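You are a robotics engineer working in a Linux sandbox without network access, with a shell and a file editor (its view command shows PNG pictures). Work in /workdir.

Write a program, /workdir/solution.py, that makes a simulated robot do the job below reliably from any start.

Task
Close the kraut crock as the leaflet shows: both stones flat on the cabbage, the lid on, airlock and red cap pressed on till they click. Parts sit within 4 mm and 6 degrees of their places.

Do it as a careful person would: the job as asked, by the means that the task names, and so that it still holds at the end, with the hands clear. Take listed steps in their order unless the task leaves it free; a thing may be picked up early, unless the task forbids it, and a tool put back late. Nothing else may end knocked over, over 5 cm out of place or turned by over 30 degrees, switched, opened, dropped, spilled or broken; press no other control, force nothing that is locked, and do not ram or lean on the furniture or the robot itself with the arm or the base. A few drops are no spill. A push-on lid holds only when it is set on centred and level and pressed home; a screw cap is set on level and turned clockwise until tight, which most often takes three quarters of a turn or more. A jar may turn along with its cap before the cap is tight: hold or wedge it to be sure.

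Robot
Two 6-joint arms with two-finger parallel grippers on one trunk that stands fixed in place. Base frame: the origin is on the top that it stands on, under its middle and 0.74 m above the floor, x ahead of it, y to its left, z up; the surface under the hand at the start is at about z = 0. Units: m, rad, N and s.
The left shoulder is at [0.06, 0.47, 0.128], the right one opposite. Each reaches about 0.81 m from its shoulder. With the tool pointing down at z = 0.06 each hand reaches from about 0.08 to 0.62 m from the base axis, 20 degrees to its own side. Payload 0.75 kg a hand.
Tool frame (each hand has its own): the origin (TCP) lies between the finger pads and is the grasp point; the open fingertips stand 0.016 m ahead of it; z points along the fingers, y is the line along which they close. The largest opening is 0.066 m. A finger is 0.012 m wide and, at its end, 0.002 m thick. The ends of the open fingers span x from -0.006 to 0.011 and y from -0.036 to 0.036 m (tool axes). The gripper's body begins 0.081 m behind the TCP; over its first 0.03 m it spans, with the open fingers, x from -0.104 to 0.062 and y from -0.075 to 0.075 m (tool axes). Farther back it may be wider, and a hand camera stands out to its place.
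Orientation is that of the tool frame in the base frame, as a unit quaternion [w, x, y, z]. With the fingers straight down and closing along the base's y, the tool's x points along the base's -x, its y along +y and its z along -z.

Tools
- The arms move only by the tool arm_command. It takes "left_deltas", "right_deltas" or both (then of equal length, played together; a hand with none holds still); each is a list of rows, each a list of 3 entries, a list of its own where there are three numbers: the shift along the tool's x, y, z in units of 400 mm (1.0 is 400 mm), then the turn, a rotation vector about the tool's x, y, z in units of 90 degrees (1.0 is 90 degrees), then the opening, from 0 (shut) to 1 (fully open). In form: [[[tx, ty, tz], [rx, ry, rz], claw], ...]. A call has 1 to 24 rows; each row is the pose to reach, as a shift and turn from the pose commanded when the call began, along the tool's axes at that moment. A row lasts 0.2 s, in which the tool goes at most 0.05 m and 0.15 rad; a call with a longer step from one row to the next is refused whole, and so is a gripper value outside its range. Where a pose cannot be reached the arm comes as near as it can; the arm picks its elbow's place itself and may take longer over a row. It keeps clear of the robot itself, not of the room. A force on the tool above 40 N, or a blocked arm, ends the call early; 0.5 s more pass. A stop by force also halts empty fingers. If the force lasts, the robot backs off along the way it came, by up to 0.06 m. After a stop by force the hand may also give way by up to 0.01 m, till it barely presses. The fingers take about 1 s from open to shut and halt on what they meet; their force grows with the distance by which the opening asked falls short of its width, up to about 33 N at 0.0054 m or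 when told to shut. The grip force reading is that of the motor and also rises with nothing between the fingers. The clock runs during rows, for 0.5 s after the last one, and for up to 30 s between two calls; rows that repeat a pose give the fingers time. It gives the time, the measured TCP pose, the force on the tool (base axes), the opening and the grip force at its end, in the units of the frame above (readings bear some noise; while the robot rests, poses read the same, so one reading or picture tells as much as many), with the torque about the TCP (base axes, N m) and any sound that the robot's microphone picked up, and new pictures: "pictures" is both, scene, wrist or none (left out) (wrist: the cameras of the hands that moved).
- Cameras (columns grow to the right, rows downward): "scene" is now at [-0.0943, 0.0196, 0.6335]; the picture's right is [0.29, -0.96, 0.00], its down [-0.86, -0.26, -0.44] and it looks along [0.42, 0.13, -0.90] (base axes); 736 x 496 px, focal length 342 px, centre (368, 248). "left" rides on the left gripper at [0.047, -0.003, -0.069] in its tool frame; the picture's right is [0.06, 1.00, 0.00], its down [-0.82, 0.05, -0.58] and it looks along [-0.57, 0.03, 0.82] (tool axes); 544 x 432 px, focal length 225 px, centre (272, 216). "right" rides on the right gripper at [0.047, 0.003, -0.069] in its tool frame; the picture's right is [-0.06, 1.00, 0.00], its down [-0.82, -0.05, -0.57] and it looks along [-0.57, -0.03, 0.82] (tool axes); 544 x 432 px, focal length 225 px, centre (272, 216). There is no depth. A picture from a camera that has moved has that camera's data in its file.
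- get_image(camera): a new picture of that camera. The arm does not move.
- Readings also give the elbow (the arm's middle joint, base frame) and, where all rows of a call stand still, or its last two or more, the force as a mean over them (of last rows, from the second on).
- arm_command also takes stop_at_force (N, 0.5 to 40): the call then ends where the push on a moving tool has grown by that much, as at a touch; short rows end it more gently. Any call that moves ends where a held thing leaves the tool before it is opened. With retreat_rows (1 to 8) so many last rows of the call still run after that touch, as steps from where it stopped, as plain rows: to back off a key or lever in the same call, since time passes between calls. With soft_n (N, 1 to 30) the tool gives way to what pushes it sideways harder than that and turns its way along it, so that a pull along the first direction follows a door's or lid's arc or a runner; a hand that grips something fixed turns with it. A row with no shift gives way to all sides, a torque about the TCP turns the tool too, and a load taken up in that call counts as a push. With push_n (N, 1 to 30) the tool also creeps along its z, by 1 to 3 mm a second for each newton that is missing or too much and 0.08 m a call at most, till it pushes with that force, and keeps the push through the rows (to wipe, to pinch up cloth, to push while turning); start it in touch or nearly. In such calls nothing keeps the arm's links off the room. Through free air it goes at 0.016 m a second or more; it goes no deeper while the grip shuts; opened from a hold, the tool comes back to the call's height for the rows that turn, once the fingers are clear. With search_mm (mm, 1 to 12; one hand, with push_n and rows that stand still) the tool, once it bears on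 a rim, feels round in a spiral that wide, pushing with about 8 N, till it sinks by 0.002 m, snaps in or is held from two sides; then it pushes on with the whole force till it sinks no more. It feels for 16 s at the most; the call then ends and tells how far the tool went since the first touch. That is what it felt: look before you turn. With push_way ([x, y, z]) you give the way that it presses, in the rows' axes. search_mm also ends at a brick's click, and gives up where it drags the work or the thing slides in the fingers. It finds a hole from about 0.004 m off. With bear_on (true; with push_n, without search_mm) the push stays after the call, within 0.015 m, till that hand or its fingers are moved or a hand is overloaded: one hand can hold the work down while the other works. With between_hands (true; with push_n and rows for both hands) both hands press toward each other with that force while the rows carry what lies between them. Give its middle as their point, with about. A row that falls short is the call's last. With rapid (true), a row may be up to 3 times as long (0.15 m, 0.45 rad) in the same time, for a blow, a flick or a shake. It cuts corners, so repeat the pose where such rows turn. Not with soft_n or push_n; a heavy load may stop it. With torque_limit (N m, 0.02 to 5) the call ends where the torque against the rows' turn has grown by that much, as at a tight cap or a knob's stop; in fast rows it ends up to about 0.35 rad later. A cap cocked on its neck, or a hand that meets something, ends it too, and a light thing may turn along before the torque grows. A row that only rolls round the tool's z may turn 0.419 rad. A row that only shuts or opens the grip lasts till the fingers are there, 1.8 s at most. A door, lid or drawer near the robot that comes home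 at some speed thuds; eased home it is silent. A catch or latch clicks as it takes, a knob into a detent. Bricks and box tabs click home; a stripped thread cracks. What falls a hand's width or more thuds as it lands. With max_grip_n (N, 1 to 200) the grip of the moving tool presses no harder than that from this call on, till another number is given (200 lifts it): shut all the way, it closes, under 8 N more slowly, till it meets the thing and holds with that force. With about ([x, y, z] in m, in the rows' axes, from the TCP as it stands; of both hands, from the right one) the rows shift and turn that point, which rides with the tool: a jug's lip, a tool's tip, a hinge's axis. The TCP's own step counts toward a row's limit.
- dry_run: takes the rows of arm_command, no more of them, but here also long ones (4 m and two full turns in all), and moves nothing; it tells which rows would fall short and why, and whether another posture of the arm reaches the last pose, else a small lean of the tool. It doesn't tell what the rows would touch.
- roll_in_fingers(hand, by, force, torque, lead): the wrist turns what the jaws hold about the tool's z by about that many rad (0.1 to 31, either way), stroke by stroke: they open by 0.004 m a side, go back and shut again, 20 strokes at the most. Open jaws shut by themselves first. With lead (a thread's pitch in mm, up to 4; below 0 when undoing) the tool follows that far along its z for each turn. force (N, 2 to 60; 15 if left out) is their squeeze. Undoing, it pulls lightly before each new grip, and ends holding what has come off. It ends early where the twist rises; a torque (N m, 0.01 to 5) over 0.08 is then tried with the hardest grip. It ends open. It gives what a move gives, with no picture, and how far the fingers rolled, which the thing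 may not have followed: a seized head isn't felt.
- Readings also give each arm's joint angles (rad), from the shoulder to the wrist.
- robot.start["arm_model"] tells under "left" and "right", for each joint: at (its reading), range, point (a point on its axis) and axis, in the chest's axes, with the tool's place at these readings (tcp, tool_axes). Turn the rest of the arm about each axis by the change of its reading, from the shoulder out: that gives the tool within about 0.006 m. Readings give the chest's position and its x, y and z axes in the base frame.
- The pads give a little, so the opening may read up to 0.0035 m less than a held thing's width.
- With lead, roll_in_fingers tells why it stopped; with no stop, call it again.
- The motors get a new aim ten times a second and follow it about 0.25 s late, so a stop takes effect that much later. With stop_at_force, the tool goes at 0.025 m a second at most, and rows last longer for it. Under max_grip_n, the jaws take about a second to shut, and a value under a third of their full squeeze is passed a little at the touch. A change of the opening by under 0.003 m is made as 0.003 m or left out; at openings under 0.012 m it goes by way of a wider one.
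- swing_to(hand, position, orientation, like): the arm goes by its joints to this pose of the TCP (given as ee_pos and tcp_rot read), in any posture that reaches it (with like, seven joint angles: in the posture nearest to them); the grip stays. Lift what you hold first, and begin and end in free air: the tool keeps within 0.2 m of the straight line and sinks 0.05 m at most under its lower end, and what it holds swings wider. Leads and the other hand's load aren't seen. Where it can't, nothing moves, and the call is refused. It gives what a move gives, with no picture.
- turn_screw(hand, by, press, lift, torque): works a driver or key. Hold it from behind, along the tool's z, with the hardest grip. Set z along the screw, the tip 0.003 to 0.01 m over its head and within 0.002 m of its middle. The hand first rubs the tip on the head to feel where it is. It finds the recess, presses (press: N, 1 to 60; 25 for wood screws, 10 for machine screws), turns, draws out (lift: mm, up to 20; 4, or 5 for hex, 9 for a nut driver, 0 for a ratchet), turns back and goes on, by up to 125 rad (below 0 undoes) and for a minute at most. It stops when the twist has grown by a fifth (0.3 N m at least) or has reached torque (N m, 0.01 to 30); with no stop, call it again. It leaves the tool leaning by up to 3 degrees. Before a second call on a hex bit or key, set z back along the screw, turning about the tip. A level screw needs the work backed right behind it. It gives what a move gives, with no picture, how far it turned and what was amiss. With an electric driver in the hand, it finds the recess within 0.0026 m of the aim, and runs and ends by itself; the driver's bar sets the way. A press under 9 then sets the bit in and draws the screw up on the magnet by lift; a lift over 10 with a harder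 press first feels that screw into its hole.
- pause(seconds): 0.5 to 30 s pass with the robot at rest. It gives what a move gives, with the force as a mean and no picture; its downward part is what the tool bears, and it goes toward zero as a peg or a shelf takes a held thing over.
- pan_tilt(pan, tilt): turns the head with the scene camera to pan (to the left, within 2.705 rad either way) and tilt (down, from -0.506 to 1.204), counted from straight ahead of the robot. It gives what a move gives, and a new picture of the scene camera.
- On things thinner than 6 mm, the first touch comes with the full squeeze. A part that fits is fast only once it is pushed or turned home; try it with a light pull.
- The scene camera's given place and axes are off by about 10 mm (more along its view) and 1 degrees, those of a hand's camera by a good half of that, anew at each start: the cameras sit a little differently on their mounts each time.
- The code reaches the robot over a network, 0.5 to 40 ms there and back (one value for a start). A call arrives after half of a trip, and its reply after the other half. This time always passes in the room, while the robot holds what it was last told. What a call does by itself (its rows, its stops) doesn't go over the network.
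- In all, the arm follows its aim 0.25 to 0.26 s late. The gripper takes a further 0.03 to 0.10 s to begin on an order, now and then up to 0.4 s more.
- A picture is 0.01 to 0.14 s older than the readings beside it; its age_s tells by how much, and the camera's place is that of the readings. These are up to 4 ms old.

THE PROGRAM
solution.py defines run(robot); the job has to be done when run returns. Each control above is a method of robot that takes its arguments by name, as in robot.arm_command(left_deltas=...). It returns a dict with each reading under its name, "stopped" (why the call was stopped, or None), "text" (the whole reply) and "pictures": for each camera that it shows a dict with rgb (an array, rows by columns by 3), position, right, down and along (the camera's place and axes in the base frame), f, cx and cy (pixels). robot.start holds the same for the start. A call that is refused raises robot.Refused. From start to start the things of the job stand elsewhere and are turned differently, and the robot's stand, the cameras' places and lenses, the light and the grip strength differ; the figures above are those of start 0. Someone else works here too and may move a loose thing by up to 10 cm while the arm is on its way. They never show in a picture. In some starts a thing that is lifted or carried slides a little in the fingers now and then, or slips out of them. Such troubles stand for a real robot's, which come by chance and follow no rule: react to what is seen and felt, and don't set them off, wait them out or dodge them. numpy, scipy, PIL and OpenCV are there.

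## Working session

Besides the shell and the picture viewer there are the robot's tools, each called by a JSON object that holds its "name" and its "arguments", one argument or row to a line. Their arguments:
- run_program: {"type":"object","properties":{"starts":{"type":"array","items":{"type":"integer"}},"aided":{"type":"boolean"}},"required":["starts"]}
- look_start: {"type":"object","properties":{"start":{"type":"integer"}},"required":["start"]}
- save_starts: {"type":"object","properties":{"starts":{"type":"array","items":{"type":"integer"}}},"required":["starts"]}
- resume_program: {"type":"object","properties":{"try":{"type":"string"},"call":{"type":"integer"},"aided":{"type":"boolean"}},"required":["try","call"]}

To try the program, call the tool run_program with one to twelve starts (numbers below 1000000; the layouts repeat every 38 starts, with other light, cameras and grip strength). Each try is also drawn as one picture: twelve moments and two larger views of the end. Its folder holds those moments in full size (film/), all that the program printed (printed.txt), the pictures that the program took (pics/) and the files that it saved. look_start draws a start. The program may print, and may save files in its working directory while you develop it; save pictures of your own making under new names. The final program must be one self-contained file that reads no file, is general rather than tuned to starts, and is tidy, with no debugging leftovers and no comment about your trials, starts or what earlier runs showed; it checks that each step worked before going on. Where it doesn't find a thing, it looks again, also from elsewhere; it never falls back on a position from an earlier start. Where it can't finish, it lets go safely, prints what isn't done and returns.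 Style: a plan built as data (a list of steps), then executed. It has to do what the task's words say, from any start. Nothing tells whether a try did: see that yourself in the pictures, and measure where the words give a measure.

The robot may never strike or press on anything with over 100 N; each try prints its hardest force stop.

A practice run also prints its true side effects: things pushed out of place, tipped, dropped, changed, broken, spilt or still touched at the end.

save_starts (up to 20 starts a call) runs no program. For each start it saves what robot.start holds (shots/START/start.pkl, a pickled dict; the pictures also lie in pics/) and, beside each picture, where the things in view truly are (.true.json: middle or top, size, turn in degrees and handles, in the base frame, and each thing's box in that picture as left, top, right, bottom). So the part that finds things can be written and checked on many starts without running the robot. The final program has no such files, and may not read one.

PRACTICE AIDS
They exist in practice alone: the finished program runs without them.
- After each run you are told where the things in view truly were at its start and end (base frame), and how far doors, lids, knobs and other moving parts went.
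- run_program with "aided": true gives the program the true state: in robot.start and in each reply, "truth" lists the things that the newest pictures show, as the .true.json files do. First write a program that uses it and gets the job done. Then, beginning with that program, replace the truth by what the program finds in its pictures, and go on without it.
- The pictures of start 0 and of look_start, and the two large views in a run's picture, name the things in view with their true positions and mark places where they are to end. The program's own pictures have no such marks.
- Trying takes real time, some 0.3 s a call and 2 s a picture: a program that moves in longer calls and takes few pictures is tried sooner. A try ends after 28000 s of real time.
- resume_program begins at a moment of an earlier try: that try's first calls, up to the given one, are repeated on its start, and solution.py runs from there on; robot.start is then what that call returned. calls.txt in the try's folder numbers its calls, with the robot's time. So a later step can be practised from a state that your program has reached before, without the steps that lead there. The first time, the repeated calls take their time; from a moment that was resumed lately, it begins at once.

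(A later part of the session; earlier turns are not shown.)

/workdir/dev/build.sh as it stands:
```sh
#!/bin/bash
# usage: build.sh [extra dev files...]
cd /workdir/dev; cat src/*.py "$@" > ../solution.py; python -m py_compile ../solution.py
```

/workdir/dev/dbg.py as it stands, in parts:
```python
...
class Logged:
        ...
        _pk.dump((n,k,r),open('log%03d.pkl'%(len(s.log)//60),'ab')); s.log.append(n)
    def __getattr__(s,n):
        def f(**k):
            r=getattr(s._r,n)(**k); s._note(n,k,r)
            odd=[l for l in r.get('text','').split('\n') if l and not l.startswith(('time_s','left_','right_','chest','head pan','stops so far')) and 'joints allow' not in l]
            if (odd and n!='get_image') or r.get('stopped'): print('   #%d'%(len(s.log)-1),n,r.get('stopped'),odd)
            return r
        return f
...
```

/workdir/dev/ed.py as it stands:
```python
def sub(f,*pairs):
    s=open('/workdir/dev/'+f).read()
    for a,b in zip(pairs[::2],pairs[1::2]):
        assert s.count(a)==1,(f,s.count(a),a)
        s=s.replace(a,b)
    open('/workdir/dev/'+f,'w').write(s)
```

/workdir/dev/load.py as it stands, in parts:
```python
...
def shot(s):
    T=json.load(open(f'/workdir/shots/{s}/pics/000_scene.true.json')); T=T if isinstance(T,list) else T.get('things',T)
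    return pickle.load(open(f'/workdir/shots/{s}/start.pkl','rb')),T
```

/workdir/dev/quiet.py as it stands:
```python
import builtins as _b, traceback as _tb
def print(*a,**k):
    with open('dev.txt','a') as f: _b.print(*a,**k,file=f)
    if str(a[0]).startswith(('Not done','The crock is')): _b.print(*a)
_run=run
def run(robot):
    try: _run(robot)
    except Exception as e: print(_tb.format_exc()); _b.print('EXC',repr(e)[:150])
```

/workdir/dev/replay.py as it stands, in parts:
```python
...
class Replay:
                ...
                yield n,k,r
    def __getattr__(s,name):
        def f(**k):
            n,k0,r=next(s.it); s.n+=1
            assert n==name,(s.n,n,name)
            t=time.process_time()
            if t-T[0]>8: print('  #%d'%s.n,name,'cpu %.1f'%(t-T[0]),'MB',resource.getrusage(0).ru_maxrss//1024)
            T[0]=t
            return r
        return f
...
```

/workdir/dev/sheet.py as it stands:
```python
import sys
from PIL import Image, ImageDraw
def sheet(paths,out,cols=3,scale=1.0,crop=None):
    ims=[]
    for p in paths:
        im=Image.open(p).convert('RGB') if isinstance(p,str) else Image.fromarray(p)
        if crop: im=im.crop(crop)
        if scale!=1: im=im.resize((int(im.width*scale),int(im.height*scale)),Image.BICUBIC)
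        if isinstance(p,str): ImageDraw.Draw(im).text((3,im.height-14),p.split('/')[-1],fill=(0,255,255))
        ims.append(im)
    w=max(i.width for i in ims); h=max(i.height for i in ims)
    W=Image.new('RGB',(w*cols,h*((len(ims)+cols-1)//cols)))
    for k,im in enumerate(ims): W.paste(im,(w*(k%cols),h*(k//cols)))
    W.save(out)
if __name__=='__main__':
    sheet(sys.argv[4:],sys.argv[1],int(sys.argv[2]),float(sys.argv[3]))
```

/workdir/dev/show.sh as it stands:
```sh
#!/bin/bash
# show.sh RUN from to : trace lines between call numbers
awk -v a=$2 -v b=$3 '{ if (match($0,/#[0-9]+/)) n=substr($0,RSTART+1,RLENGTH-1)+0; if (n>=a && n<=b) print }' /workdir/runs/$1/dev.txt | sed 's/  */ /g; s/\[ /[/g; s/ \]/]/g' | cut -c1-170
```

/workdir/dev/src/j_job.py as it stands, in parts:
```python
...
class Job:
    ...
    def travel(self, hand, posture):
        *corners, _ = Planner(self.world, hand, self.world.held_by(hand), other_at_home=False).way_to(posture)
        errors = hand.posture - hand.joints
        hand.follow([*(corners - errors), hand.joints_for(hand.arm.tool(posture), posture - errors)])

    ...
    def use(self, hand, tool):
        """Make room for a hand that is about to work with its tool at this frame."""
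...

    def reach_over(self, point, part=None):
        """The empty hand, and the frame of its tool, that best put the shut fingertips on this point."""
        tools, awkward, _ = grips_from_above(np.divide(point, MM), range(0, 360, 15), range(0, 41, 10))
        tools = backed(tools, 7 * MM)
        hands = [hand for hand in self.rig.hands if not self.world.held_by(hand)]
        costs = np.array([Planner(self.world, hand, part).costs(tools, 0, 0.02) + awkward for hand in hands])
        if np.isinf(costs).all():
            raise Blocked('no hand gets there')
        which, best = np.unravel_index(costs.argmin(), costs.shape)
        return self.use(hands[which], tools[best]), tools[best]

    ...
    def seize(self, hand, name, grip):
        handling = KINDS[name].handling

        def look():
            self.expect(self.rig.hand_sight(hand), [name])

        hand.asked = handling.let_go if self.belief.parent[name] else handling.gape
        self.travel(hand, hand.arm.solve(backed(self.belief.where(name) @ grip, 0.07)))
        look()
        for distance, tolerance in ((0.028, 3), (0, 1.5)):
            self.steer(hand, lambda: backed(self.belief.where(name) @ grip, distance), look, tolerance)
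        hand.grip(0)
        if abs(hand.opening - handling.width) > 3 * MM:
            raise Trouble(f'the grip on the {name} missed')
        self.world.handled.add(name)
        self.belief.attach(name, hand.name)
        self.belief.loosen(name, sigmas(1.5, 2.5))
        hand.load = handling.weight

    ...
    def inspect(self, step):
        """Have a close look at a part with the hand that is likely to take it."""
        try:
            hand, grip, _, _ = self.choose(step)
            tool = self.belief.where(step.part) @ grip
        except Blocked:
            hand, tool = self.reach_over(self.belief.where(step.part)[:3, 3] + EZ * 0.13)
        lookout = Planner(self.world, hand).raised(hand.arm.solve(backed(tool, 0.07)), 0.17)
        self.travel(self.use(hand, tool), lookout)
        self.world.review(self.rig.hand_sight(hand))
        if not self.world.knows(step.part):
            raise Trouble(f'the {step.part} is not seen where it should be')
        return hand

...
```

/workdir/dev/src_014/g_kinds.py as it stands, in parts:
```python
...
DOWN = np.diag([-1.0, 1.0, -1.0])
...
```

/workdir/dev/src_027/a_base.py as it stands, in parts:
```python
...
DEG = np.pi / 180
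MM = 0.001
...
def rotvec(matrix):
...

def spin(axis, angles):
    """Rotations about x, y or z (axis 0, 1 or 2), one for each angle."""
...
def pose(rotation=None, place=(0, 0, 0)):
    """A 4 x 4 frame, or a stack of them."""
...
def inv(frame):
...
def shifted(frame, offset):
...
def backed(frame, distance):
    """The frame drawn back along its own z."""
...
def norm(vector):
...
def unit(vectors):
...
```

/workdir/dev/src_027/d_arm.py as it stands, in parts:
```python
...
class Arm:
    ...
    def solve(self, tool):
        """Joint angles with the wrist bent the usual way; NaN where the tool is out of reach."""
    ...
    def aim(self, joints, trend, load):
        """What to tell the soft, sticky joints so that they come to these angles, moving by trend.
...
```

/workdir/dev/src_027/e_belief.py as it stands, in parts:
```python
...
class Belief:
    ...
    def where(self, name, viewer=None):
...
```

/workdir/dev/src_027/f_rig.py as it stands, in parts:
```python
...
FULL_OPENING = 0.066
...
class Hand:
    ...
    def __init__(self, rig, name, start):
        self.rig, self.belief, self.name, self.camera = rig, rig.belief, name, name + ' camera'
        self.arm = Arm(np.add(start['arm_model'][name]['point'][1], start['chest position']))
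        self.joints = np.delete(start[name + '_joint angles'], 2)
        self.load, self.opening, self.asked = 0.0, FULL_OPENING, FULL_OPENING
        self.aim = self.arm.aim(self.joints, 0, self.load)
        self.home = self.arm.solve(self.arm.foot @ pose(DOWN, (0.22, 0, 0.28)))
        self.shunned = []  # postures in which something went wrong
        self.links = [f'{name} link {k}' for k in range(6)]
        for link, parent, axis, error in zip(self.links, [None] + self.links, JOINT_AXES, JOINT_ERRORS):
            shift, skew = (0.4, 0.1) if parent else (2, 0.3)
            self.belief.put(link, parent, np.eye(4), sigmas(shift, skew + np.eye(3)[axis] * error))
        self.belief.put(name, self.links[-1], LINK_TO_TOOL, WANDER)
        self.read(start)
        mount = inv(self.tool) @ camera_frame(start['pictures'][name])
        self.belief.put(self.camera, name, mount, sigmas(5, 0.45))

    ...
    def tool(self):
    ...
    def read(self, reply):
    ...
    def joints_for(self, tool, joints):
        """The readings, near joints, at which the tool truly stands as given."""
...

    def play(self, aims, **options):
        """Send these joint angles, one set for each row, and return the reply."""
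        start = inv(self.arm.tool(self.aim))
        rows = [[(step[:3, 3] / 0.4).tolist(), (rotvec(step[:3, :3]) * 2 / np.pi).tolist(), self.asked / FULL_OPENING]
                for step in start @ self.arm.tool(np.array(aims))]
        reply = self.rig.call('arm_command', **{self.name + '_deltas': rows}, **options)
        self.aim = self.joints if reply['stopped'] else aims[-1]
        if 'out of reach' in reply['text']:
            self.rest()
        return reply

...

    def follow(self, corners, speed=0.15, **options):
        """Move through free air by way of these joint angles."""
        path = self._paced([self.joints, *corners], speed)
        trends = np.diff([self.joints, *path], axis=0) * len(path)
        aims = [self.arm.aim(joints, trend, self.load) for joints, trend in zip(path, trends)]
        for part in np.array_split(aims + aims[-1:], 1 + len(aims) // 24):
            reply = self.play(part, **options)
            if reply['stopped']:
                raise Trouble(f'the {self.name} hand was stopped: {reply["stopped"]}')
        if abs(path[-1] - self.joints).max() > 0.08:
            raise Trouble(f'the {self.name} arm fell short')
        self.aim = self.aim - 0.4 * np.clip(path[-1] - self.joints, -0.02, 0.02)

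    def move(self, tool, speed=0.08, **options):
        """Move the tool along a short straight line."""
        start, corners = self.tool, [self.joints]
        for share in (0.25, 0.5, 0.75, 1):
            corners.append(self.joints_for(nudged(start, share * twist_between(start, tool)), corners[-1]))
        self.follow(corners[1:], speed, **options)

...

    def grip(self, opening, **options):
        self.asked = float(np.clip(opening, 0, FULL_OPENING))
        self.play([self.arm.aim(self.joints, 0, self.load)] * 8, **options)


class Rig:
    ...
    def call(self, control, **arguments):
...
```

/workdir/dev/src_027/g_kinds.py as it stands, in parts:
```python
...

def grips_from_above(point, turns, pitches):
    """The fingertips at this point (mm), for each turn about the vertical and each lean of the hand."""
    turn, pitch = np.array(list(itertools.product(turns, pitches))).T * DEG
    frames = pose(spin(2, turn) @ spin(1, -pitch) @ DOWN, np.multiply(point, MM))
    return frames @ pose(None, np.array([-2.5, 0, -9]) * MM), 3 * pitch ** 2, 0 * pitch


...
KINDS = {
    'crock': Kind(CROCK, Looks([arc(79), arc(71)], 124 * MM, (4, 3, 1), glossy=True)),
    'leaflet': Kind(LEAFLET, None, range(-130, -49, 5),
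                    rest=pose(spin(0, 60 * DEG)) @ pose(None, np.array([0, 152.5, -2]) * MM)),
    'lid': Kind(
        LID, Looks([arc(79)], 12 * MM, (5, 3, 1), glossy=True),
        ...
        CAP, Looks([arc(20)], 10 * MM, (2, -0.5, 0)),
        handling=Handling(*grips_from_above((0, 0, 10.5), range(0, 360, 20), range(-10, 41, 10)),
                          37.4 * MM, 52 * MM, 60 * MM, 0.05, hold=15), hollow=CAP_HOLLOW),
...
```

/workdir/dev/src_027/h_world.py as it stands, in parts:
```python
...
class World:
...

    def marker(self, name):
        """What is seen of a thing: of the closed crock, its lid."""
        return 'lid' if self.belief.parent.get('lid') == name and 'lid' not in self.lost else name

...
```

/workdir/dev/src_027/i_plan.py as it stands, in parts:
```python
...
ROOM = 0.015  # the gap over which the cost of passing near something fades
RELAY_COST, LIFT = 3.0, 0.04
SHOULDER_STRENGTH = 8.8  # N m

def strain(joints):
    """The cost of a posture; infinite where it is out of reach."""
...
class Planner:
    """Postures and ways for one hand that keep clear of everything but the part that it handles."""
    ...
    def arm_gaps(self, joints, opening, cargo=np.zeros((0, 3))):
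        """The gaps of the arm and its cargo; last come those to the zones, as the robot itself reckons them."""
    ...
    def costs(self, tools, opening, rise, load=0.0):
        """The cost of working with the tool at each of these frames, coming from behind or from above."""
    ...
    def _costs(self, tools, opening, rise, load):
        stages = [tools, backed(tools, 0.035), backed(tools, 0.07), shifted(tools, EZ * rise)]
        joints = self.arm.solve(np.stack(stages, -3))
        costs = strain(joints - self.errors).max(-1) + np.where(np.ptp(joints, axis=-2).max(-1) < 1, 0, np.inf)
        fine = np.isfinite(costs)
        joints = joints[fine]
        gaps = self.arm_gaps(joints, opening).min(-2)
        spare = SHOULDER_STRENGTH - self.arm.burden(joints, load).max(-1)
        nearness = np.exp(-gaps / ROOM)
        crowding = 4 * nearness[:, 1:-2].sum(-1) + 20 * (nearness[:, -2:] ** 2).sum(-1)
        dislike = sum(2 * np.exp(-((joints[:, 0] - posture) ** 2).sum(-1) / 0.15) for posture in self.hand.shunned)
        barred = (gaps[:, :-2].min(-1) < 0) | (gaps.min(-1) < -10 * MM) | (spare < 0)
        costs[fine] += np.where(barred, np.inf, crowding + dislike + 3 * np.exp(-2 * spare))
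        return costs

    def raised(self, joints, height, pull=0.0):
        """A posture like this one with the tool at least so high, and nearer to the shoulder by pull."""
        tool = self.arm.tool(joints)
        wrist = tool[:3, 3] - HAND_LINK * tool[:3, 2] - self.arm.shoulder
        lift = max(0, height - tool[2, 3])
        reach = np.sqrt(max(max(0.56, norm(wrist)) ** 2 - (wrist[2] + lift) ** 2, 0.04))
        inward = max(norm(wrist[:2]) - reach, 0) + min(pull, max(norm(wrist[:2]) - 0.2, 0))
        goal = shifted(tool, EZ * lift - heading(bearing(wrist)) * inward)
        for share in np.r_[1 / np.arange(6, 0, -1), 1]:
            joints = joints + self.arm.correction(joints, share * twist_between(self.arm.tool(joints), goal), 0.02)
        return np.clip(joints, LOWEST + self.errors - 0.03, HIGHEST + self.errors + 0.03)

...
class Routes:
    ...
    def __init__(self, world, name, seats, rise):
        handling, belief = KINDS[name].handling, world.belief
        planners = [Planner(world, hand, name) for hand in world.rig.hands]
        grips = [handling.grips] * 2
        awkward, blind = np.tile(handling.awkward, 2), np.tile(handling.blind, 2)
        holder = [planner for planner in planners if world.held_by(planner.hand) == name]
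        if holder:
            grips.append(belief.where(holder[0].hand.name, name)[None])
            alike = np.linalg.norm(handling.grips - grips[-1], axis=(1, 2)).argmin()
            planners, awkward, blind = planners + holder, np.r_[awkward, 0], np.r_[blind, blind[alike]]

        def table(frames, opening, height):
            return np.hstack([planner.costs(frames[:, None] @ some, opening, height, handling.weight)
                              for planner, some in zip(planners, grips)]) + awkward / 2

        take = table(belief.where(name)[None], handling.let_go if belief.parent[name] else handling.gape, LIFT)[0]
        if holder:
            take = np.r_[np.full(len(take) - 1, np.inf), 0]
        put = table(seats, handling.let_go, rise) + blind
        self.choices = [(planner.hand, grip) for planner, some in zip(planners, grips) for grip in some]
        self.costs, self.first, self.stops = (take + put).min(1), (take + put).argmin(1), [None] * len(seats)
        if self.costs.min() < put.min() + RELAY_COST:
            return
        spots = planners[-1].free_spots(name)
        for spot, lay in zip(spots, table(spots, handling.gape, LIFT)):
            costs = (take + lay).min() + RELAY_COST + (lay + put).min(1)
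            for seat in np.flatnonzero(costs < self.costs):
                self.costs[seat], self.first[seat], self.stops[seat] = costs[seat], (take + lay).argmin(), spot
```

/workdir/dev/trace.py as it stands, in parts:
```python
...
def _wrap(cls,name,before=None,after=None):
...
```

```bash
cd /workdir/dev; cat > e.py <<'EOF'
from ed import sub
sub('src/f_rig.py',
'''    def play(self, aims, **options):
        """Send these joint angles, one set for each row, and return the reply."""
        start = inv(self.arm.tool(self.aim))
        rows = [[(step[:3, 3] / 0.4).tolist(), (rotvec(step[:3, :3]) * 2 / np.pi).tolist(), self.asked / FULL_OPENING]
                for step in start @ self.arm.tool(np.array(aims))]
        reply = self.rig.call('arm_command', **{self.name + '_deltas': rows}, **options)
''', '''    def rows(self, aims):
        """The argument of a call that leads through these joint angles."""
        start = inv(self.arm.tool(self.aim))
        rows = [[(step[:3, 3] / 0.4).tolist(), (rotvec(step[:3, :3]) * 2 / np.pi).tolist(), self.asked / FULL_OPENING]
                for step in start @ self.arm.tool(np.array(aims))]
        return {self.name + '_deltas': rows}

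    def meets_body(self, via, goal):
        """Ask the robot, without moving, if it would keep the arm from these joint angles."""
        aims = [*np.linspace(self.aim, via, 13)[1:], self.arm.aim(goal, goal - via, 0)]
        try:
            return 'body' in self.rig.robot.dry_run(**self.rows(aims))['text']
        except self.rig.robot.Refused:
            return False

    def play(self, aims):
        """Send these joint angles, one set for each row, and return the reply."""
        reply = self.rig.call('arm_command', **self.rows(aims))
''',
"def follow(self, corners, speed=0.15, **options):", "def follow(self, corners, speed=0.15):",
"self.play(part, **options)", "self.play(part)",
"def move(self, tool, speed=0.08, **options):", "def move(self, tool, speed=0.08):",
"self.follow(corners[1:], speed, **options)", "self.follow(corners[1:], speed)",
"def grip(self, opening, **options):", "def grip(self, opening):",
"self.load)] * 8, **options)", "self.load)] * 8)")
sub('src/i_plan.py',
"20 * (nearness[:, -2:] ** 2).sum(-1)", "12 * np.tanh(2 * nearness[:, -2:] ** 2).sum(-1)",
"(gaps.min(-1) < -10 * MM)", "(gaps.min(-1) < -20 * MM)",
'''    def raised(self, joints, height, pull=0.0):''', '''    def refusals(self, tool):
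        """The cost of a frame from which the robot says that it would keep the hand, or nearly so."""
        joints = self.arm.solve(tool)
        gaps = self.arm_gaps(joints, self.hand.opening)[-2:]
        if gaps.min() > 2 * ROOM:
            return 0
        inward = unit((inv(self.zones[gaps.argmin()][1]) - tool)[:3, 3] * [1, 1, 0])
        via = self.raised(joints, 0.17) - self.errors
        for count, margin in enumerate(BODY_MARGINS):
            goal = self.hand.joints_for(shifted(tool, inward * margin), joints - self.errors)
            if not self.hand.meets_body(via, goal):
                return 4 * count ** 2
        return 4 * len(BODY_MARGINS) ** 2

    def raised(self, joints, height, pull=0.0):''',
"SHOULDER_STRENGTH = 8.8  # N m", "BODY_MARGINS = (6 * MM, 3 * MM, 0)\nSHOULDER_STRENGTH = 8.8  # N m",
"""        take = table(belief.where(name)[None], handling.let_go if belief.parent[name] else handling.gape, LIFT)[0]
        if holder:
            take = np.r_[np.full(len(take) - 1, np.inf), 0]
        put = table(seats, handling.let_go, rise) + blind
        self.choices = [(planner.hand, grip) for planner, some in zip(planners, grips) for grip in some]
""", """        choices = [(planner, grip) for planner, some in zip(planners, grips) for grip in some]
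        if holder:
            take = np.r_[np.full(len(choices) - 1, np.inf), 0]
        else:
            take = table(belief.where(name)[None], world.gape_for(name), LIFT)[0]
            take += [planner.refusals(belief.where(name) @ grip) if cost < take.min() + 25 else np.inf
                     for cost, (planner, grip) in zip(take, choices)]
        put = table(seats, handling.let_go, rise) + blind
        self.choices = [(planner.hand, grip) for planner, grip in choices]
""")
sub('src/i_plan.py', "if cost < take.min() + 25 else np.inf", "if np.isfinite(cost) else 0")
sub('src/h_world.py', '''    def marker(self, name):''', '''    def gape_for(self, name):
        handling = KINDS[name].handling
        return handling.let_go if self.belief.parent[name] else handling.gape

    def marker(self, name):''')
sub('src/j_job.py',
"        hand.asked = handling.let_go if self.belief.parent[name] else handling.gape\n", "        hand.asked = self.world.gape_for(name)\n",
"""        self.travel(self.use(hand, tool), lookout)""", """        hand.asked = self.world.gape_for(step.part)
        self.travel(self.use(hand, tool), lookout)""")
sub('src/g_kinds.py', "(0, 0, 10.5), range(0, 360, 20)", "(0, 0, 10.5), range(0, 360, 10)")
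EOF
python e.py; cat resume.py; grep -n "ATTEMPT cap" ../runs/027_start3022/dev.txt | head -1; sed -n 203,208p ../runs/027_start3022/calls.txt | cut -c1-80
cat >> trace.py <<'EOF'
_R=[]
_wrap(Planner,'refusals',after=lambda x,r,*a:_R.append(r))
def _rr(*a):
    if any(_R): print('  refusals',dict(zip(*[x.tolist() for x in np.unique(_R,return_counts=True)])))
    _R.clear()
_wrap(Routes,'__init__',after=_rr)
EOF
python - <<'EOF'
s=open('/workdir/dev/dbg.py').read()
s=s.replace("    def __getattr__(s,n):\n","    def __getattr__(s,n):\n        if n=='dry_run': return s._r.dry_run\n"); open('/workdir/dev/dbg.py','w').write(s)
s=open('/workdir/dev/replay.py').read()
s=s.replace("    def __getattr__(s,name):\n","    def dry_run(s,**k): return {'text':'every row'}\n    def __getattr__(s,name):\n"); open('/workdir/dev/replay.py','w').write(s)
EOF
./build.sh dbg.py trace.py resume.py quiet.py
```

```text
# ---- development only: take up a half-done state from the truth
_begin=Job.begin
def _begin2(job):
    _begin(job); rb=job.rig.robot; job.rig.scene_sight(); T=rb.truth; b=job.belief
    n=0 if T['crock lid']['centre'][2]<.1 else 3 if T['airlock']['centre'][2]<.15 else 4
    if n:
        b.put('crock',None,true_frame(T['kraut crock']),sigmas((8,8,0),0)); job.world.lost.discard('crock')
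    for k,st in enumerate(PLAN[:n]):
        b.put(st.part,st.onto,pose(spin(2,k*np.pi),EZ*st.height),sigmas((.5,.5,0),0)); job.world.lost.discard(st.part); job.done.append(st.part)
Job.begin=_begin2
_co=Job.carry_out
Job.carry_out=lambda j,st:st.part in j.done or _co(j,st)
_run1=run
def run(robot):
    robot.start['pictures']={c:robot.get_image(camera=c)['pictures'][c] for c in('left','right')}
    _run1(robot)
326:ATTEMPT cap #206 t 347.0 cpu 53
203 340.8 s arm_command
204 342.8 s arm_command
205 344.9 s arm_command
206 347.0 s arm_command
207 347.1 s get_image
208 355.1 s arm_command
```

{"name": "resume_program", "arguments": {
  "try": "027_start3022",
  "call": 206,
  "aided": true
}}

```text
start 3022: the program ran to its end; ended at 518 s after 142 calls; force stops 0; side effects: none; picture: runs/030_start3022/film.png
truly, at the start (base frame, m): kraut crock middle [0.297, -0.066, 0.063], turned 41.0 degrees; weight stone middle [0.342, 0.179, 0.017], turned -75.0 degrees; weight stone middle [0.158, 0.269, 0.017], turned -32.0 degrees; crock lid middle [0.293, -0.303, 0.02], turned -93.0 degrees; airlock middle [0.104, -0.183, 0.016], turned 39.0 degrees; airlock cap middle [0.067, -0.342, 0.007], turned 33.0 degrees; kraut crock leaflet middle [0.56, -0.007, 0.133], turned -74.0 degrees; drilled block middle [0.31, -0.458, 0.014], turned -86.0 degrees
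truly, at the end (base frame, m): kraut crock middle [0.297, -0.066, 0.063], turned 41.0 degrees; crock lid middle [0.298, -0.067, 0.137], turned 12.0 degrees; airlock middle [0.298, -0.067, 0.174], turned -60.0 degrees; airlock cap middle [0.298, -0.067, 0.209], turned -124.0 degrees; drilled block middle [0.31, -0.458, 0.014], turned -86.0 degrees
The crock is closed.
```

```bash
cd /workdir/dev; d=$(ls -t ../runs | head -1); echo $d; ./show.sh $d 0 100 | grep "choose\|refus\|ATTEMPT\|body\|^cap\|snap\|Error" | cut -c1-160; grep -c dry_run ../runs/$d/calls.txt
```

```text
030_start3022
ATTEMPT cap #8 t 370.2 cpu 12
 refusals {36: 2}
 choose cap right tool z [-0.06, -0.16, -0.98] 
 refusals {36: 2}
 choose cap right tool z [-0.06, -0.16, -0.98] 
 #16 arm_command None ["right hand out of reach, approached as far as the arm can: row 3 (row 3: the arm would meet the robot's body; short by 0.006 m and 0.0 r
cap: the right arm fell short
ATTEMPT cap #22 t 399.4 cpu 22
 refusals {36: 2}
 choose cap right tool z [0.06, -0.16, -0.98] 
 refusals {36: 3}
 choose cap right tool z [0.06, -0.16, -0.98] 
 #28 arm_command None ["right hand out of reach, approached as far as the arm can: row 4 (row 4: the arm would meet the robot's body; short by 0.009 m and 0.0 r
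cap: the right arm fell short
ATTEMPT cap #34 t 428.9 cpu 32
 refusals {36: 4}
 choose cap right tool z [-0.06, -0.16, -0.98] 
 refusals {36: 4}
 choose cap right tool z [-0.06, -0.16, -0.98] 
 #42 arm_command None ["right hand out of reach, approached as far as the arm can: row 4 (row 4: the arm would meet the robot's body; short by 0.003 m and 0.0 r
 #45 arm_command None ["right hand out of reach, approached as far as the arm can: row 1 (row 1: the arm would meet the robot's body; short by 0.004 m and 0.0 r
 choose cap right tool z [-0.06, -0.16, -0.99] 
 #86 arm_command None ['heard: snap']
51
```

```bash
cd /workdir/dev; cat > t54.py <<'EOF'
from load import *
class R: pass
r=R(); r.start=shot(20)[0]; j=Job(r); j.belief.put('cap',None,pose(None,[.071,-.3435,0])); H=KINDS['cap'].handling; C=j.belief.where('cap'); h=j.rig.hands[1]
P=Planner(j.world,h,'cap'); T=C@H.grips; c=P.costs(T,H.gape,LIFT); q=h.arm.solve(T); s=strain(q-P.errors)
for i in range(len(T)):
    if abs(T[i,0,1])>.97 and (abs(T[i,0,1])>.999 or np.isfinite(c[i])):
        g=P.arm_gaps(np.nan_to_num(q[i:i+1]),H.gape)[0]
        print('  %.1f'%c[i],'strain %.1f'%s[i],'z',T[i,:3,2].round(2),'x',T[i,:3,0].round(2),'gap %.1f'%(g[1:-2].min()/MM),'zone %.1f'%(g[-2]/MM),q[i].round(2))
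print(r.start['arm_model']['right']['range'])
EOF
python t54.py | sed 's/  */ /g'
```

```text
 inf strain 1.4 z [-0. -0.17 -0.98] x [-0. -0.98 0.17] gap -0.5 zone 2.3 [ 1.5 -0.34 2.71 -0.01 0.94 -0.06]
 inf strain 2.2 z [ 0. 0. -1.] x [-0. -1. 0.] gap -16.7 zone -5.5 [ 1.49 -0.51 2.81 -0. 0.84 -0.08]
 inf strain inf z [ 0. 0.17 -0.98] x [-0. -0.98 -0.17] gap -30.3 zone -16.0 [ 1.45 -0.7 2.91 0.03 0.75 -0.14]
 inf strain inf z [ 0. 0.34 -0.94] x [-0. -0.94 -0.34] gap -41.3 zone -28.3 [ 1.38 -0.91 3.01 0.1 0.7 -0.25]
 inf strain inf z [ 0. 0.5 -0.87] x [-0. -0.87 -0.5 ] gap -49.7 zone -42.3 [ 1.15 -1.17 3.11 0.3 0.74 -0.59]
 inf strain inf z [ 0. 0.64 -0.77] x [-0. -0.77 -0.64] gap -62.3 zone -52.0 [-0.47 -1.29 3.19 0.61 1.6 -2.14]
 16.3 strain 1.5 z [ 0.03 -0.17 -0.98] x [ 0.17 -0.97 0.17] gap 0.9 zone 1.5 [ 1.55 -0.34 2.71 -0.04 0.94 -0.17]
 inf strain inf z [ 0. 0.17 -0.98] x [0. 0.98 0.17] gap -65.0 zone -18.0 [ 1.45 -0.72 2.93 0.03 0.77 3. ]
 inf strain inf z [ 0. 0. -1.] x [0. 1. 0.] gap -43.9 zone -9.7 [ 1.48 -0.53 2.82 0. 0.85 3.05]
 inf strain inf z [-0. -0.17 -0.98] x [ 0. 0.98 -0.17] gap -18.0 zone -1.2 [ 1.5 -0.36 2.72 -0.01 0.95 3.08]
 inf strain inf z [-0. -0.34 -0.94] x [ 0. 0.94 -0.34] gap 8.2 zone 7.0 [ 1.52 -0.2 2.63 -0.02 1.06 3.1 ]
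 inf strain inf z [-0. -0.5 -0.87] x [ 0. 0.87 -0.5 ] gap 10.0 zone 7.0 [ 1.52 -0.04 2.53 -0.03 1.18 3.11]
 inf strain inf z [-0. -0.64 -0.77] x [ 0. 0.77 -0.64] gap 9.8 zone 6.8 [ 1.53 0.1 2.44 -0.03 1.29 3.12]
[[-3.05433, 3.05433], [-1.81514, 1.22173], [0.0, 0.0], [0.03491, 3.10669], [-3.05433, 3.05433], [-1.8326, 2.19911], [-3.05433, 3.05433]]
```

```bash
cd /workdir/dev; cat > e.py <<'EOF'
from ed import sub
sub('src/g_kinds.py',
'''def grips_from_above(point, turns, pitches):
    """The fingertips at this point (mm), for each turn about the vertical and each lean of the hand."""
    turn, pitch = np.array(list(itertools.product(turns, pitches))).T * DEG
    frames = pose(spin(2, turn) @ spin(1, -pitch) @ DOWN, np.multiply(point, MM))
    return frames @ pose(None, np.array([-2.5, 0, -9]) * MM), 3 * pitch ** 2, 0 * pitch
''', '''def grips_from_above(point, turns, seating=range(0)):
    """The fingertips at this point (mm), for each turn and each lean of the hand; the seating leans show the seat."""
    choices = np.array(list(itertools.product(turns, range(-40, 41, 10))))
    turn, pitch = choices.T * DEG
    frames = pose(spin(2, turn) @ spin(1, -pitch) @ DOWN, np.multiply(point, MM))
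    blind = np.where(np.isin(choices[:, 1], seating), 0, np.inf)
    return frames @ pose(None, np.array([-2.5, 0, -9]) * MM), 3 * pitch ** 2, blind
''', "seating=range(0)", "seating")
sub('src/j_job.py',
"""        tools, awkward, _ = grips_from_above(np.divide(point, MM), range(0, 360, 15), range(0, 41, 10))
        tools = backed(tools, 7 * MM)
""", """        tools, awkward, blind = grips_from_above(np.divide(point, MM), range(0, 360, 15), range(0, 41, 10))
        tools, awkward = backed(tools, 7 * MM), awkward + blind
""")
EOF
python e.py; ./build.sh dbg.py trace.py resume.py quiet.py
```

```text
(no output)
```

{"name": "resume_program", "arguments": {
  "try": "027_start3022",
  "call": 206,
  "aided": true
}}

```text
start 3022: the program ran to its end; ended at 501 s after 230 calls; force stops 0; side effects: none; picture: runs/031_start3022/film.png
truly, at the start (base frame, m): kraut crock middle [0.297, -0.066, 0.063], turned 41.0 degrees; weight stone middle [0.342, 0.179, 0.017], turned -75.0 degrees; weight stone middle [0.158, 0.269, 0.017], turned -32.0 degrees; crock lid middle [0.293, -0.303, 0.02], turned -93.0 degrees; airlock middle [0.104, -0.183, 0.016], turned 39.0 degrees; airlock cap middle [0.067, -0.342, 0.007], turned 33.0 degrees; kraut crock leaflet middle [0.56, -0.007, 0.133], turned -74.0 degrees; drilled block middle [0.31, -0.458, 0.014], turned -86.0 degrees
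truly, at the end (base frame, m): kraut crock middle [0.297, -0.066, 0.063], turned 41.0 degrees; crock lid middle [0.296, -0.068, 0.137], turned 12.0 degrees; airlock middle [0.296, -0.068, 0.174], turned -59.0 degrees; airlock cap middle [0.296, -0.068, 0.209], turned 153.0 degrees; drilled block middle [0.31, -0.458, 0.014], turned -86.0 degrees
The crock is closed.
```

```bash
cd /workdir/dev; d=$(ls -t ../runs | head -1); echo $d; ./show.sh $d 0 100 | grep "choose\|refus\|ATTEMPT\|body\|^cap\|snap\|Error\|hollow\|grip" | cut -c1-160; grep -c dry_run ../runs/$d/calls.txt
```

```text
031_start3022
ATTEMPT cap #8 t 369.7 cpu 11
 refusals {0: 3, 4: 6, 36: 7}
 choose cap right tool z [-0.06, -0.34, -0.94] RELAY [120. -100. 0.]
 refusals {0: 3, 4: 3, 16: 3, 36: 6}
 choose cap right tool z [-0.06, -0.34, -0.94] RELAY [120. -100. 0.]
 grip #18 0.0 -> 37.1 33.2
 choose cap right tool z [-0.06, -0.34, -0.94] RELAY [120. -100. 0.]
 hollow False q0.13
 grip #31 60.0 -> 60.2 0.1
ATTEMPT cap #32 t 425.1 cpu 34
 refusals {0: 286, 36: 1}
 choose cap right tool z [0.11, 0.13, -0.98] 
 refusals {0: 286, 4: 1, 36: 1}
 choose cap right tool z [0.11, 0.13, -0.98] 
 grip #44 0.0 -> 37.1 32.5
 choose cap right tool z [0.11, 0.14, -0.98] 
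 hollow False q0.06
 grip #66 60.0 -> 59.8 0.1
 #79 arm_command None ['heard: snap']
146
```

```bash
cd /workdir/dev; cat stones.py; for n in 019 020 022 024 027; do python stones.py $n; done > /tmp/st.txt; python - <<'EOF'
import re,numpy as np
A=[]
for l in open('/tmp/st.txt'):
    for m in re.findall(r'\[([^\]]*)\] z89',l): A.append(list(map(float,m.split())))
A=np.array(A); print(len(A),A.mean(0),A.std(0),np.percentile(A[:,1],[0,5,50,95,100]),np.sort(np.linalg.norm(A,axis=1))[-8:].round(1)); print(A[np.argsort(-np.linalg.norm(A,axis=1))[:8]].tolist())
EOF
```

```text
# true end placement from aided logs
import glob,pickle,sys,numpy as np
np.set_printoptions(precision=1,suppress=True)
def last(d):
    T={}
    for f in sorted(glob.glob(d+'/log*.pkl')):
        f=open(f,'rb')
        while True:
            try: n,k,r=pickle.load(f)
            except EOFError: break
            t=r.get('truth') or []
            S=[x for x in t if x['name']=='weight stone']; C=[x for x in t if x['name']=='kraut crock']; L=[x for x in t if x['name']=='crock lid']
            if len(S)==2 and C: T['s']=S,C[0]
            if L and C: T['l']=L[0],C[0]
    return T
for d in sorted(glob.glob(f'/workdir/runs/{sys.argv[1]}_*')):
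    T=last(d); S,C=T['s']; o=d.split('/')[-1]
    for s in S:
        y=np.radians(s['yaw']); R=np.array([[np.cos(y),-np.sin(y)],[np.sin(y),np.cos(y)]])
        e=R.T@(np.array(s['centre'][:2])-C['centre'][:2])*1e3-[0,35]
        o+=' | %s z%d t%d'%(e,s['centre'][2]*1e3,s['tilt'])
    L,C=T['l']
    print(o,'dyaw %d'%((S[0]['yaw']-S[1]['yaw'])%360-180),'| lid',(np.array(L['centre'])-C['centre'])*1e3,L['tilt'])
102 [0.11078431 0.00392157] [1.44112612 1.04402329] [-2.4   -1.595  0.     1.8    3.   ] [3.  3.  3.1 3.1 3.3 3.5 3.6 3.7]
[[-3.0, -2.1], [3.4, 1.1], [-3.2, 1.5], [2.8, 1.8], [-2.9, 1.1], [2.6, 1.6], [2.3, -2.0], [0.3, 3.0]]
```

```bash
cd /workdir/dev; ./build.sh dbg.py trace.py quiet.py; rm -rf src_032; cp -r src src_032
```

```text
(no output)
```

{"name": "run_program", "arguments": {
  "starts": [3029,3030,3031,3032,3034,3035,3036,3037,3052,3053,3054,3060],
  "aided": true
}}

```text
start 3029: the program ran to its end; ended at 267 s after 287 calls; force stops 0; side effects: none; picture: runs/032_start3029/film.png
truly, at the start (base frame, m): kraut crock middle [0.36, -0.054, 0.063], turned 143.0 degrees; weight stone middle [0.385, 0.15, 0.017], turned -72.0 degrees; weight stone middle [0.191, 0.274, 0.017], turned -144.0 degrees; crock lid middle [0.309, -0.272, 0.02], turned -86.0 degrees; airlock middle [0.386, -0.42, 0.016], turned 55.0 degrees; airlock cap middle [0.157, -0.268, 0.007], turned -42.0 degrees; drilled block middle [0.29, -0.429, 0.014], turned -92.0 degrees; kraut crock leaflet middle [0.623, -0.094, 0.133], turned -103.0 degrees
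truly, at the end (base frame, m): kraut crock middle [0.36, -0.054, 0.063], turned 143.0 degrees; weight stone middle [0.387, -0.029, 0.089], turned -45.0 degrees; weight stone middle [0.335, -0.079, 0.089], turned 135.0 degrees; crock lid middle [0.36, -0.056, 0.137], turned 18.0 degrees; airlock middle [0.36, -0.056, 0.174], turned -59.0 degrees; airlock cap middle [0.36, -0.056, 0.209], turned 64.0 degrees; drilled block middle [0.29, -0.429, 0.014], turned -92.0 degrees
The crock is closed.

start 3030: the program ran to its end; ended at 327 s after 567 calls; force stops 0; side effects: none; picture: runs/032_start3030/film.png
truly, at the start (base frame, m): kraut crock middle [0.304, -0.093, 0.063], turned -97.0 degrees; weight stone middle [0.184, 0.104, 0.017], turned -149.0 degrees; weight stone middle [0.221, 0.267, 0.017], turned 34.0 degrees; crock lid middle [0.396, -0.327, 0.02], turned -68.0 degrees; airlock middle [0.099, -0.26, 0.016], turned -106.0 degrees; airlock cap middle [0.173, -0.403, 0.007], turned -88.0 degrees; kraut crock leaflet middle [0.596, -0.102, 0.133], turned -80.0 degrees; drilled block middle [0.315, -0.486, 0.014], turned -83.0 degrees
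truly, at the end (base frame, m): kraut crock middle [0.304, -0.093, 0.063], turned -97.0 degrees; weight stone middle [0.34, -0.091, 0.089], turned -89.0 degrees; weight stone middle [0.27, -0.095, 0.089], turned 90.0 degrees; crock lid middle [0.303, -0.094, 0.137], turned 97.0 degrees; airlock middle [0.303, -0.094, 0.174], turned 180.0 degrees; airlock cap middle [0.303, -0.094, 0.209], turned 167.0 degrees; drilled block middle [0.315, -0.486, 0.014], turned -83.0 degrees
The crock is closed.

start 3031: the program ran to its end; ended at 287 s after 305 calls; force stops 0; side effects: none; picture: runs/032_start3031/film.png
truly, at the start (base frame, m): kraut crock middle [0.214, 0.02, 0.063], turned -23.0 degrees; weight stone middle [0.337, 0.406, 0.017], turned -34.0 degrees; weight stone middle [0.202, 0.277, 0.017], turned -92.0 degrees; crock lid middle [0.358, -0.201, 0.02], turned -81.0 degrees; airlock middle [0.186, -0.31, 0.016], turned 171.0 degrees; airlock cap middle [0.186, -0.146, 0.007], turned -23.0 degrees; kraut crock leaflet middle [0.627, 0.024, 0.133], turned -98.0 degrees; drilled block middle [0.284, -0.356, 0.014], turned -90.0 degrees
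truly, at the end (base frame, m): kraut crock middle [0.214, 0.02, 0.063], turned -23.0 degrees; crock lid middle [0.214, 0.019, 0.137], turned 18.0 degrees; airlock middle [0.214, 0.019, 0.174], turned -48.0 degrees; airlock cap middle [0.214, 0.019, 0.209], turned -84.0 degrees; drilled block middle [0.284, -0.356, 0.014], turned -90.0 degrees
The crock is closed.

start 3032: the program ran to its end; ended at 528 s after 555 calls; force stops 0; side effects: none; picture: runs/032_start3032/film.png
truly, at the start (base frame, m): kraut crock middle [0.401, -0.13, 0.063], turned 93.0 degrees; weight stone middle [0.275, 0.076, 0.017], turned 1.0 degrees; weight stone middle [0.441, 0.066, 0.017], turned 106.0 degrees; crock lid middle [0.149, -0.147, 0.02], turned 74.0 degrees; airlock middle [0.285, -0.495, 0.016], turned -3.0 degrees; airlock cap middle [0.104, -0.342, 0.007], turned 7.0 degrees; drilled block middle [0.298, -0.366, 0.014], turned -90.0 degrees; kraut crock leaflet middle [0.608, -0.113, 0.133], turned -90.0 degrees
truly, at the end (base frame, m): kraut crock middle [0.401, -0.13, 0.063], turned 93.0 degrees; crock lid middle [0.399, -0.13, 0.137], turned -76.0 degrees; airlock middle [0.399, -0.13, 0.174], turned 81.0 degrees; airlock cap middle [0.399, -0.13, 0.209], turned 158.0 degrees; drilled block middle [0.298, -0.366, 0.014], turned -90.0 degrees
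The crock is closed.

start 3034: the program ran to its end; ended at 303 s after 275 calls; force stops 0; side effects: none; picture: runs/032_start3034/film.png
truly, at the start (base frame, m): kraut crock middle [0.399, 0.001, 0.063], turned 88.0 degrees; weight stone middle [0.214, 0.157, 0.017], turned -10.0 degrees; weight stone middle [0.239, 0.325, 0.017], turned 10.0 degrees; crock lid middle [0.19, -0.121, 0.02], turned -88.0 degrees; airlock middle [0.453, -0.243, 0.016], turned -108.0 degrees; airlock cap middle [0.059, -0.224, 0.007], turned -78.0 degrees; drilled block middle [0.332, -0.377, 0.014], turned -87.0 degrees; kraut crock leaflet middle [0.657, -0.087, 0.133], turned -81.0 degrees
truly, at the end (base frame, m): kraut crock middle [0.399, 0.001, 0.063], turned 88.0 degrees; crock lid middle [0.398, 0.001, 0.137], turned 2.0 degrees; airlock middle [0.398, 0.001, 0.174], turned -167.0 degrees; airlock cap middle [0.398, 0.001, 0.209], turned 131.0 degrees; drilled block middle [0.332, -0.377, 0.014], turned -87.0 degrees
The crock is closed.

start 3035: the program ran to its end; ended at 367 s after 488 calls; force stops 0; side effects: none; picture: runs/032_start3035/film.png
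truly, at the start (base frame, m): kraut crock middle [0.18, 0.073, 0.063], turned 177.0 degrees; weight stone middle [0.152, 0.23, 0.017], turned 3.0 degrees; weight stone middle [0.383, 0.193, 0.017], turned -176.0 degrees; crock lid middle [0.175, -0.116, 0.02], turned -83.0 degrees; airlock middle [0.409, -0.323, 0.016], turned -30.0 degrees; airlock cap middle [0.196, -0.321, 0.007], turned 23.0 degrees; drilled block middle [0.291, -0.281, 0.014], turned -89.0 degrees; kraut crock leaflet middle [0.626, 0.162, 0.133], turned -88.0 degrees
truly, at the end (base frame, m): kraut crock middle [0.18, 0.073, 0.063], turned 177.0 degrees; crock lid middle [0.18, 0.071, 0.137], turned -135.0 degrees; airlock middle [0.18, 0.071, 0.174], turned -57.0 degrees; airlock cap middle [0.18, 0.071, 0.209], turned 162.0 degrees; drilled block middle [0.291, -0.281, 0.014], turned -89.0 degrees
The crock is closed.

start 3036: the program ran to its end; ended at 304 s after 775 calls; force stops 0; side effects: none; picture: runs/032_start3036/film.png
truly, at the start (base frame, m): kraut crock middle [0.37, 0.204, 0.063], turned 50.0 degrees; weight stone middle [0.127, 0.131, 0.017], turned -144.0 degrees; weight stone middle [0.214, 0.476, 0.017], turned 117.0 degrees; crock lid middle [0.29, -0.065, 0.02], turned -76.0 degrees; airlock middle [0.378, -0.334, 0.016], turned -72.0 degrees; airlock cap middle [0.068, -0.093, 0.007], turned -137.0 degrees; drilled block middle [0.425, -0.262, 0.014], turned -128.0 degrees
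truly, at the end (base frame, m): kraut crock middle [0.37, 0.204, 0.063], turned 50.0 degrees; crock lid middle [0.37, 0.203, 0.137], turned -16.0 degrees; airlock middle [0.37, 0.203, 0.174], turned 139.0 degrees; airlock cap middle [0.37, 0.203, 0.209], turned -46.0 degrees; drilled block middle [0.425, -0.262, 0.014], turned -128.0 degrees
The crock is closed.

start 3037: the program ran to its end; ended at 387 s after 635 calls; force stops 0; side effects: none; picture: runs/032_start3037/film.png
truly, at the start (base frame, m): kraut crock middle [0.384, 0.032, 0.063], turned 116.0 degrees; weight stone middle [0.165, 0.129, 0.017], turned 43.0 degrees; weight stone middle [0.289, 0.379, 0.017], turned -110.0 degrees; crock lid middle [0.359, -0.175, 0.02], turned 180.0 degrees; airlock middle [0.237, -0.407, 0.016], turned 10.0 degrees; airlock cap middle [0.217, -0.336, 0.007], turned -86.0 degrees; drilled block middle [0.309, -0.322, 0.014], turned -89.0 degrees; kraut crock leaflet middle [0.637, 0.018, 0.133], turned -98.0 degrees
truly, at the end (base frame, m): kraut crock middle [0.384, 0.032, 0.063], turned 116.0 degrees; crock lid middle [0.382, 0.031, 0.137], turned 105.0 degrees; airlock middle [0.382, 0.031, 0.174], turned 161.0 degrees; airlock cap middle [0.382, 0.031, 0.209], turned 19.0 degrees; drilled block middle [0.309, -0.322, 0.014], turned -89.0 degrees
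The crock is closed.

start 3052: the program ran to its end; ended at 311 s after 273 calls; force stops 0; side effects: none; picture: runs/032_start3052/film.png
truly, at the start (base frame, m): kraut crock middle [0.395, 0.047, 0.063], turned -107.0 degrees; weight stone middle [0.284, 0.278, 0.017], turned -5.0 degrees; weight stone middle [0.371, 0.443, 0.017], turned -138.0 degrees; crock lid middle [0.325, -0.156, 0.02], turned -82.0 degrees; airlock middle [0.297, -0.418, 0.016], turned 169.0 degrees; airlock cap middle [0.173, -0.066, 0.007], turned 15.0 degrees; drilled block middle [0.283, -0.298, 0.014], turned -93.0 degrees; kraut crock leaflet middle [0.633, -0.075, 0.133], turned -103.0 degrees
truly, at the end (base frame, m): kraut crock middle [0.395, 0.047, 0.063], turned -107.0 degrees; crock lid middle [0.394, 0.048, 0.137], turned -170.0 degrees; airlock middle [0.394, 0.048, 0.174], turned -164.0 degrees; airlock cap middle [0.394, 0.048, 0.209], turned 15.0 degrees; drilled block middle [0.283, -0.298, 0.014], turned -93.0 degrees
The crock is closed.

start 3053: the program ran to its end; ended at 344 s after 237 calls; force stops 0; side effects: none; picture: runs/032_start3053/film.png
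truly, at the start (base frame, m): kraut crock middle [0.204, 0.035, 0.063], turned -172.0 degrees; weight stone middle [0.116, 0.25, 0.017], turned -123.0 degrees; weight stone middle [0.297, 0.468, 0.017], turned 146.0 degrees; crock lid middle [0.404, 0.025, 0.02], turned -91.0 degrees; airlock middle [0.467, -0.351, 0.016], turned -130.0 degrees; airlock cap middle [0.255, -0.107, 0.007], turned 39.0 degrees; drilled block middle [0.379, -0.292, 0.014], turned -123.0 degrees; kraut crock leaflet middle [0.608, 0.216, 0.133], turned -92.0 degrees
truly, at the end (base frame, m): kraut crock middle [0.204, 0.035, 0.063], turned -172.0 degrees; crock lid middle [0.204, 0.034, 0.137], turned -75.0 degrees; airlock middle [0.204, 0.034, 0.174], turned -35.0 degrees; airlock cap middle [0.204, 0.034, 0.209], turned -35.0 degrees; drilled block middle [0.379, -0.292, 0.014], turned -123.0 degrees
The crock is closed.

start 3054: the program ran to its end; ended at 385 s after 339 calls; force stops 0; side effects: none; picture: runs/032_start3054/film.png
truly, at the start (base frame, m): kraut crock middle [0.334, -0.109, 0.063], turned -158.0 degrees; weight stone middle [0.15, 0.105, 0.017], turned -56.0 degrees; weight stone middle [0.197, 0.33, 0.017], turned -24.0 degrees; crock lid middle [0.117, -0.274, 0.02], turned 18.0 degrees; airlock middle [0.256, -0.297, 0.016], turned -91.0 degrees; airlock cap middle [0.471, -0.31, 0.007], turned 119.0 degrees; drilled block middle [0.345, -0.418, 0.014], turned -84.0 degrees; kraut crock leaflet middle [0.581, 0.077, 0.133], turned -68.0 degrees
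truly, at the end (base frame, m): kraut crock middle [0.334, -0.109, 0.063], turned -158.0 degrees; crock lid middle [0.334, -0.109, 0.137], turned 123.0 degrees; airlock middle [0.334, -0.109, 0.174], turned 64.0 degrees; airlock cap middle [0.334, -0.109, 0.209], turned -166.0 degrees; drilled block middle [0.345, -0.418, 0.014], turned -84.0 degrees
The crock is closed.

start 3060: the program ran to its end; ended at 388 s after 499 calls; force stops 0; side effects: none; picture: runs/032_start3060/film.png
truly, at the start (base frame, m): kraut crock middle [0.297, -0.066, 0.063], turned 41.0 degrees; weight stone middle [0.342, 0.179, 0.017], turned -75.0 degrees; weight stone middle [0.158, 0.269, 0.017], turned -32.0 degrees; crock lid middle [0.293, -0.303, 0.02], turned -93.0 degrees; airlock middle [0.104, -0.183, 0.016], turned 39.0 degrees; airlock cap middle [0.067, -0.342, 0.007], turned 33.0 degrees; kraut crock leaflet middle [0.56, -0.007, 0.133], turned -74.0 degrees; drilled block middle [0.31, -0.458, 0.014], turned -86.0 degrees
truly, at the end (base frame, m): kraut crock middle [0.297, -0.066, 0.063], turned 41.0 degrees; weight stone middle [0.265, -0.084, 0.089], turned 121.0 degrees; weight stone middle [0.329, -0.047, 0.089], turned -59.0 degrees; crock lid middle [0.298, -0.068, 0.137], turned -4.0 degrees; airlock middle [0.298, -0.068, 0.174], turned -59.0 degrees; airlock cap middle [0.298, -0.068, 0.209], turned -117.0 degrees; drilled block middle [0.31, -0.458, 0.014], turned -86.0 degrees
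The crock is closed.
```

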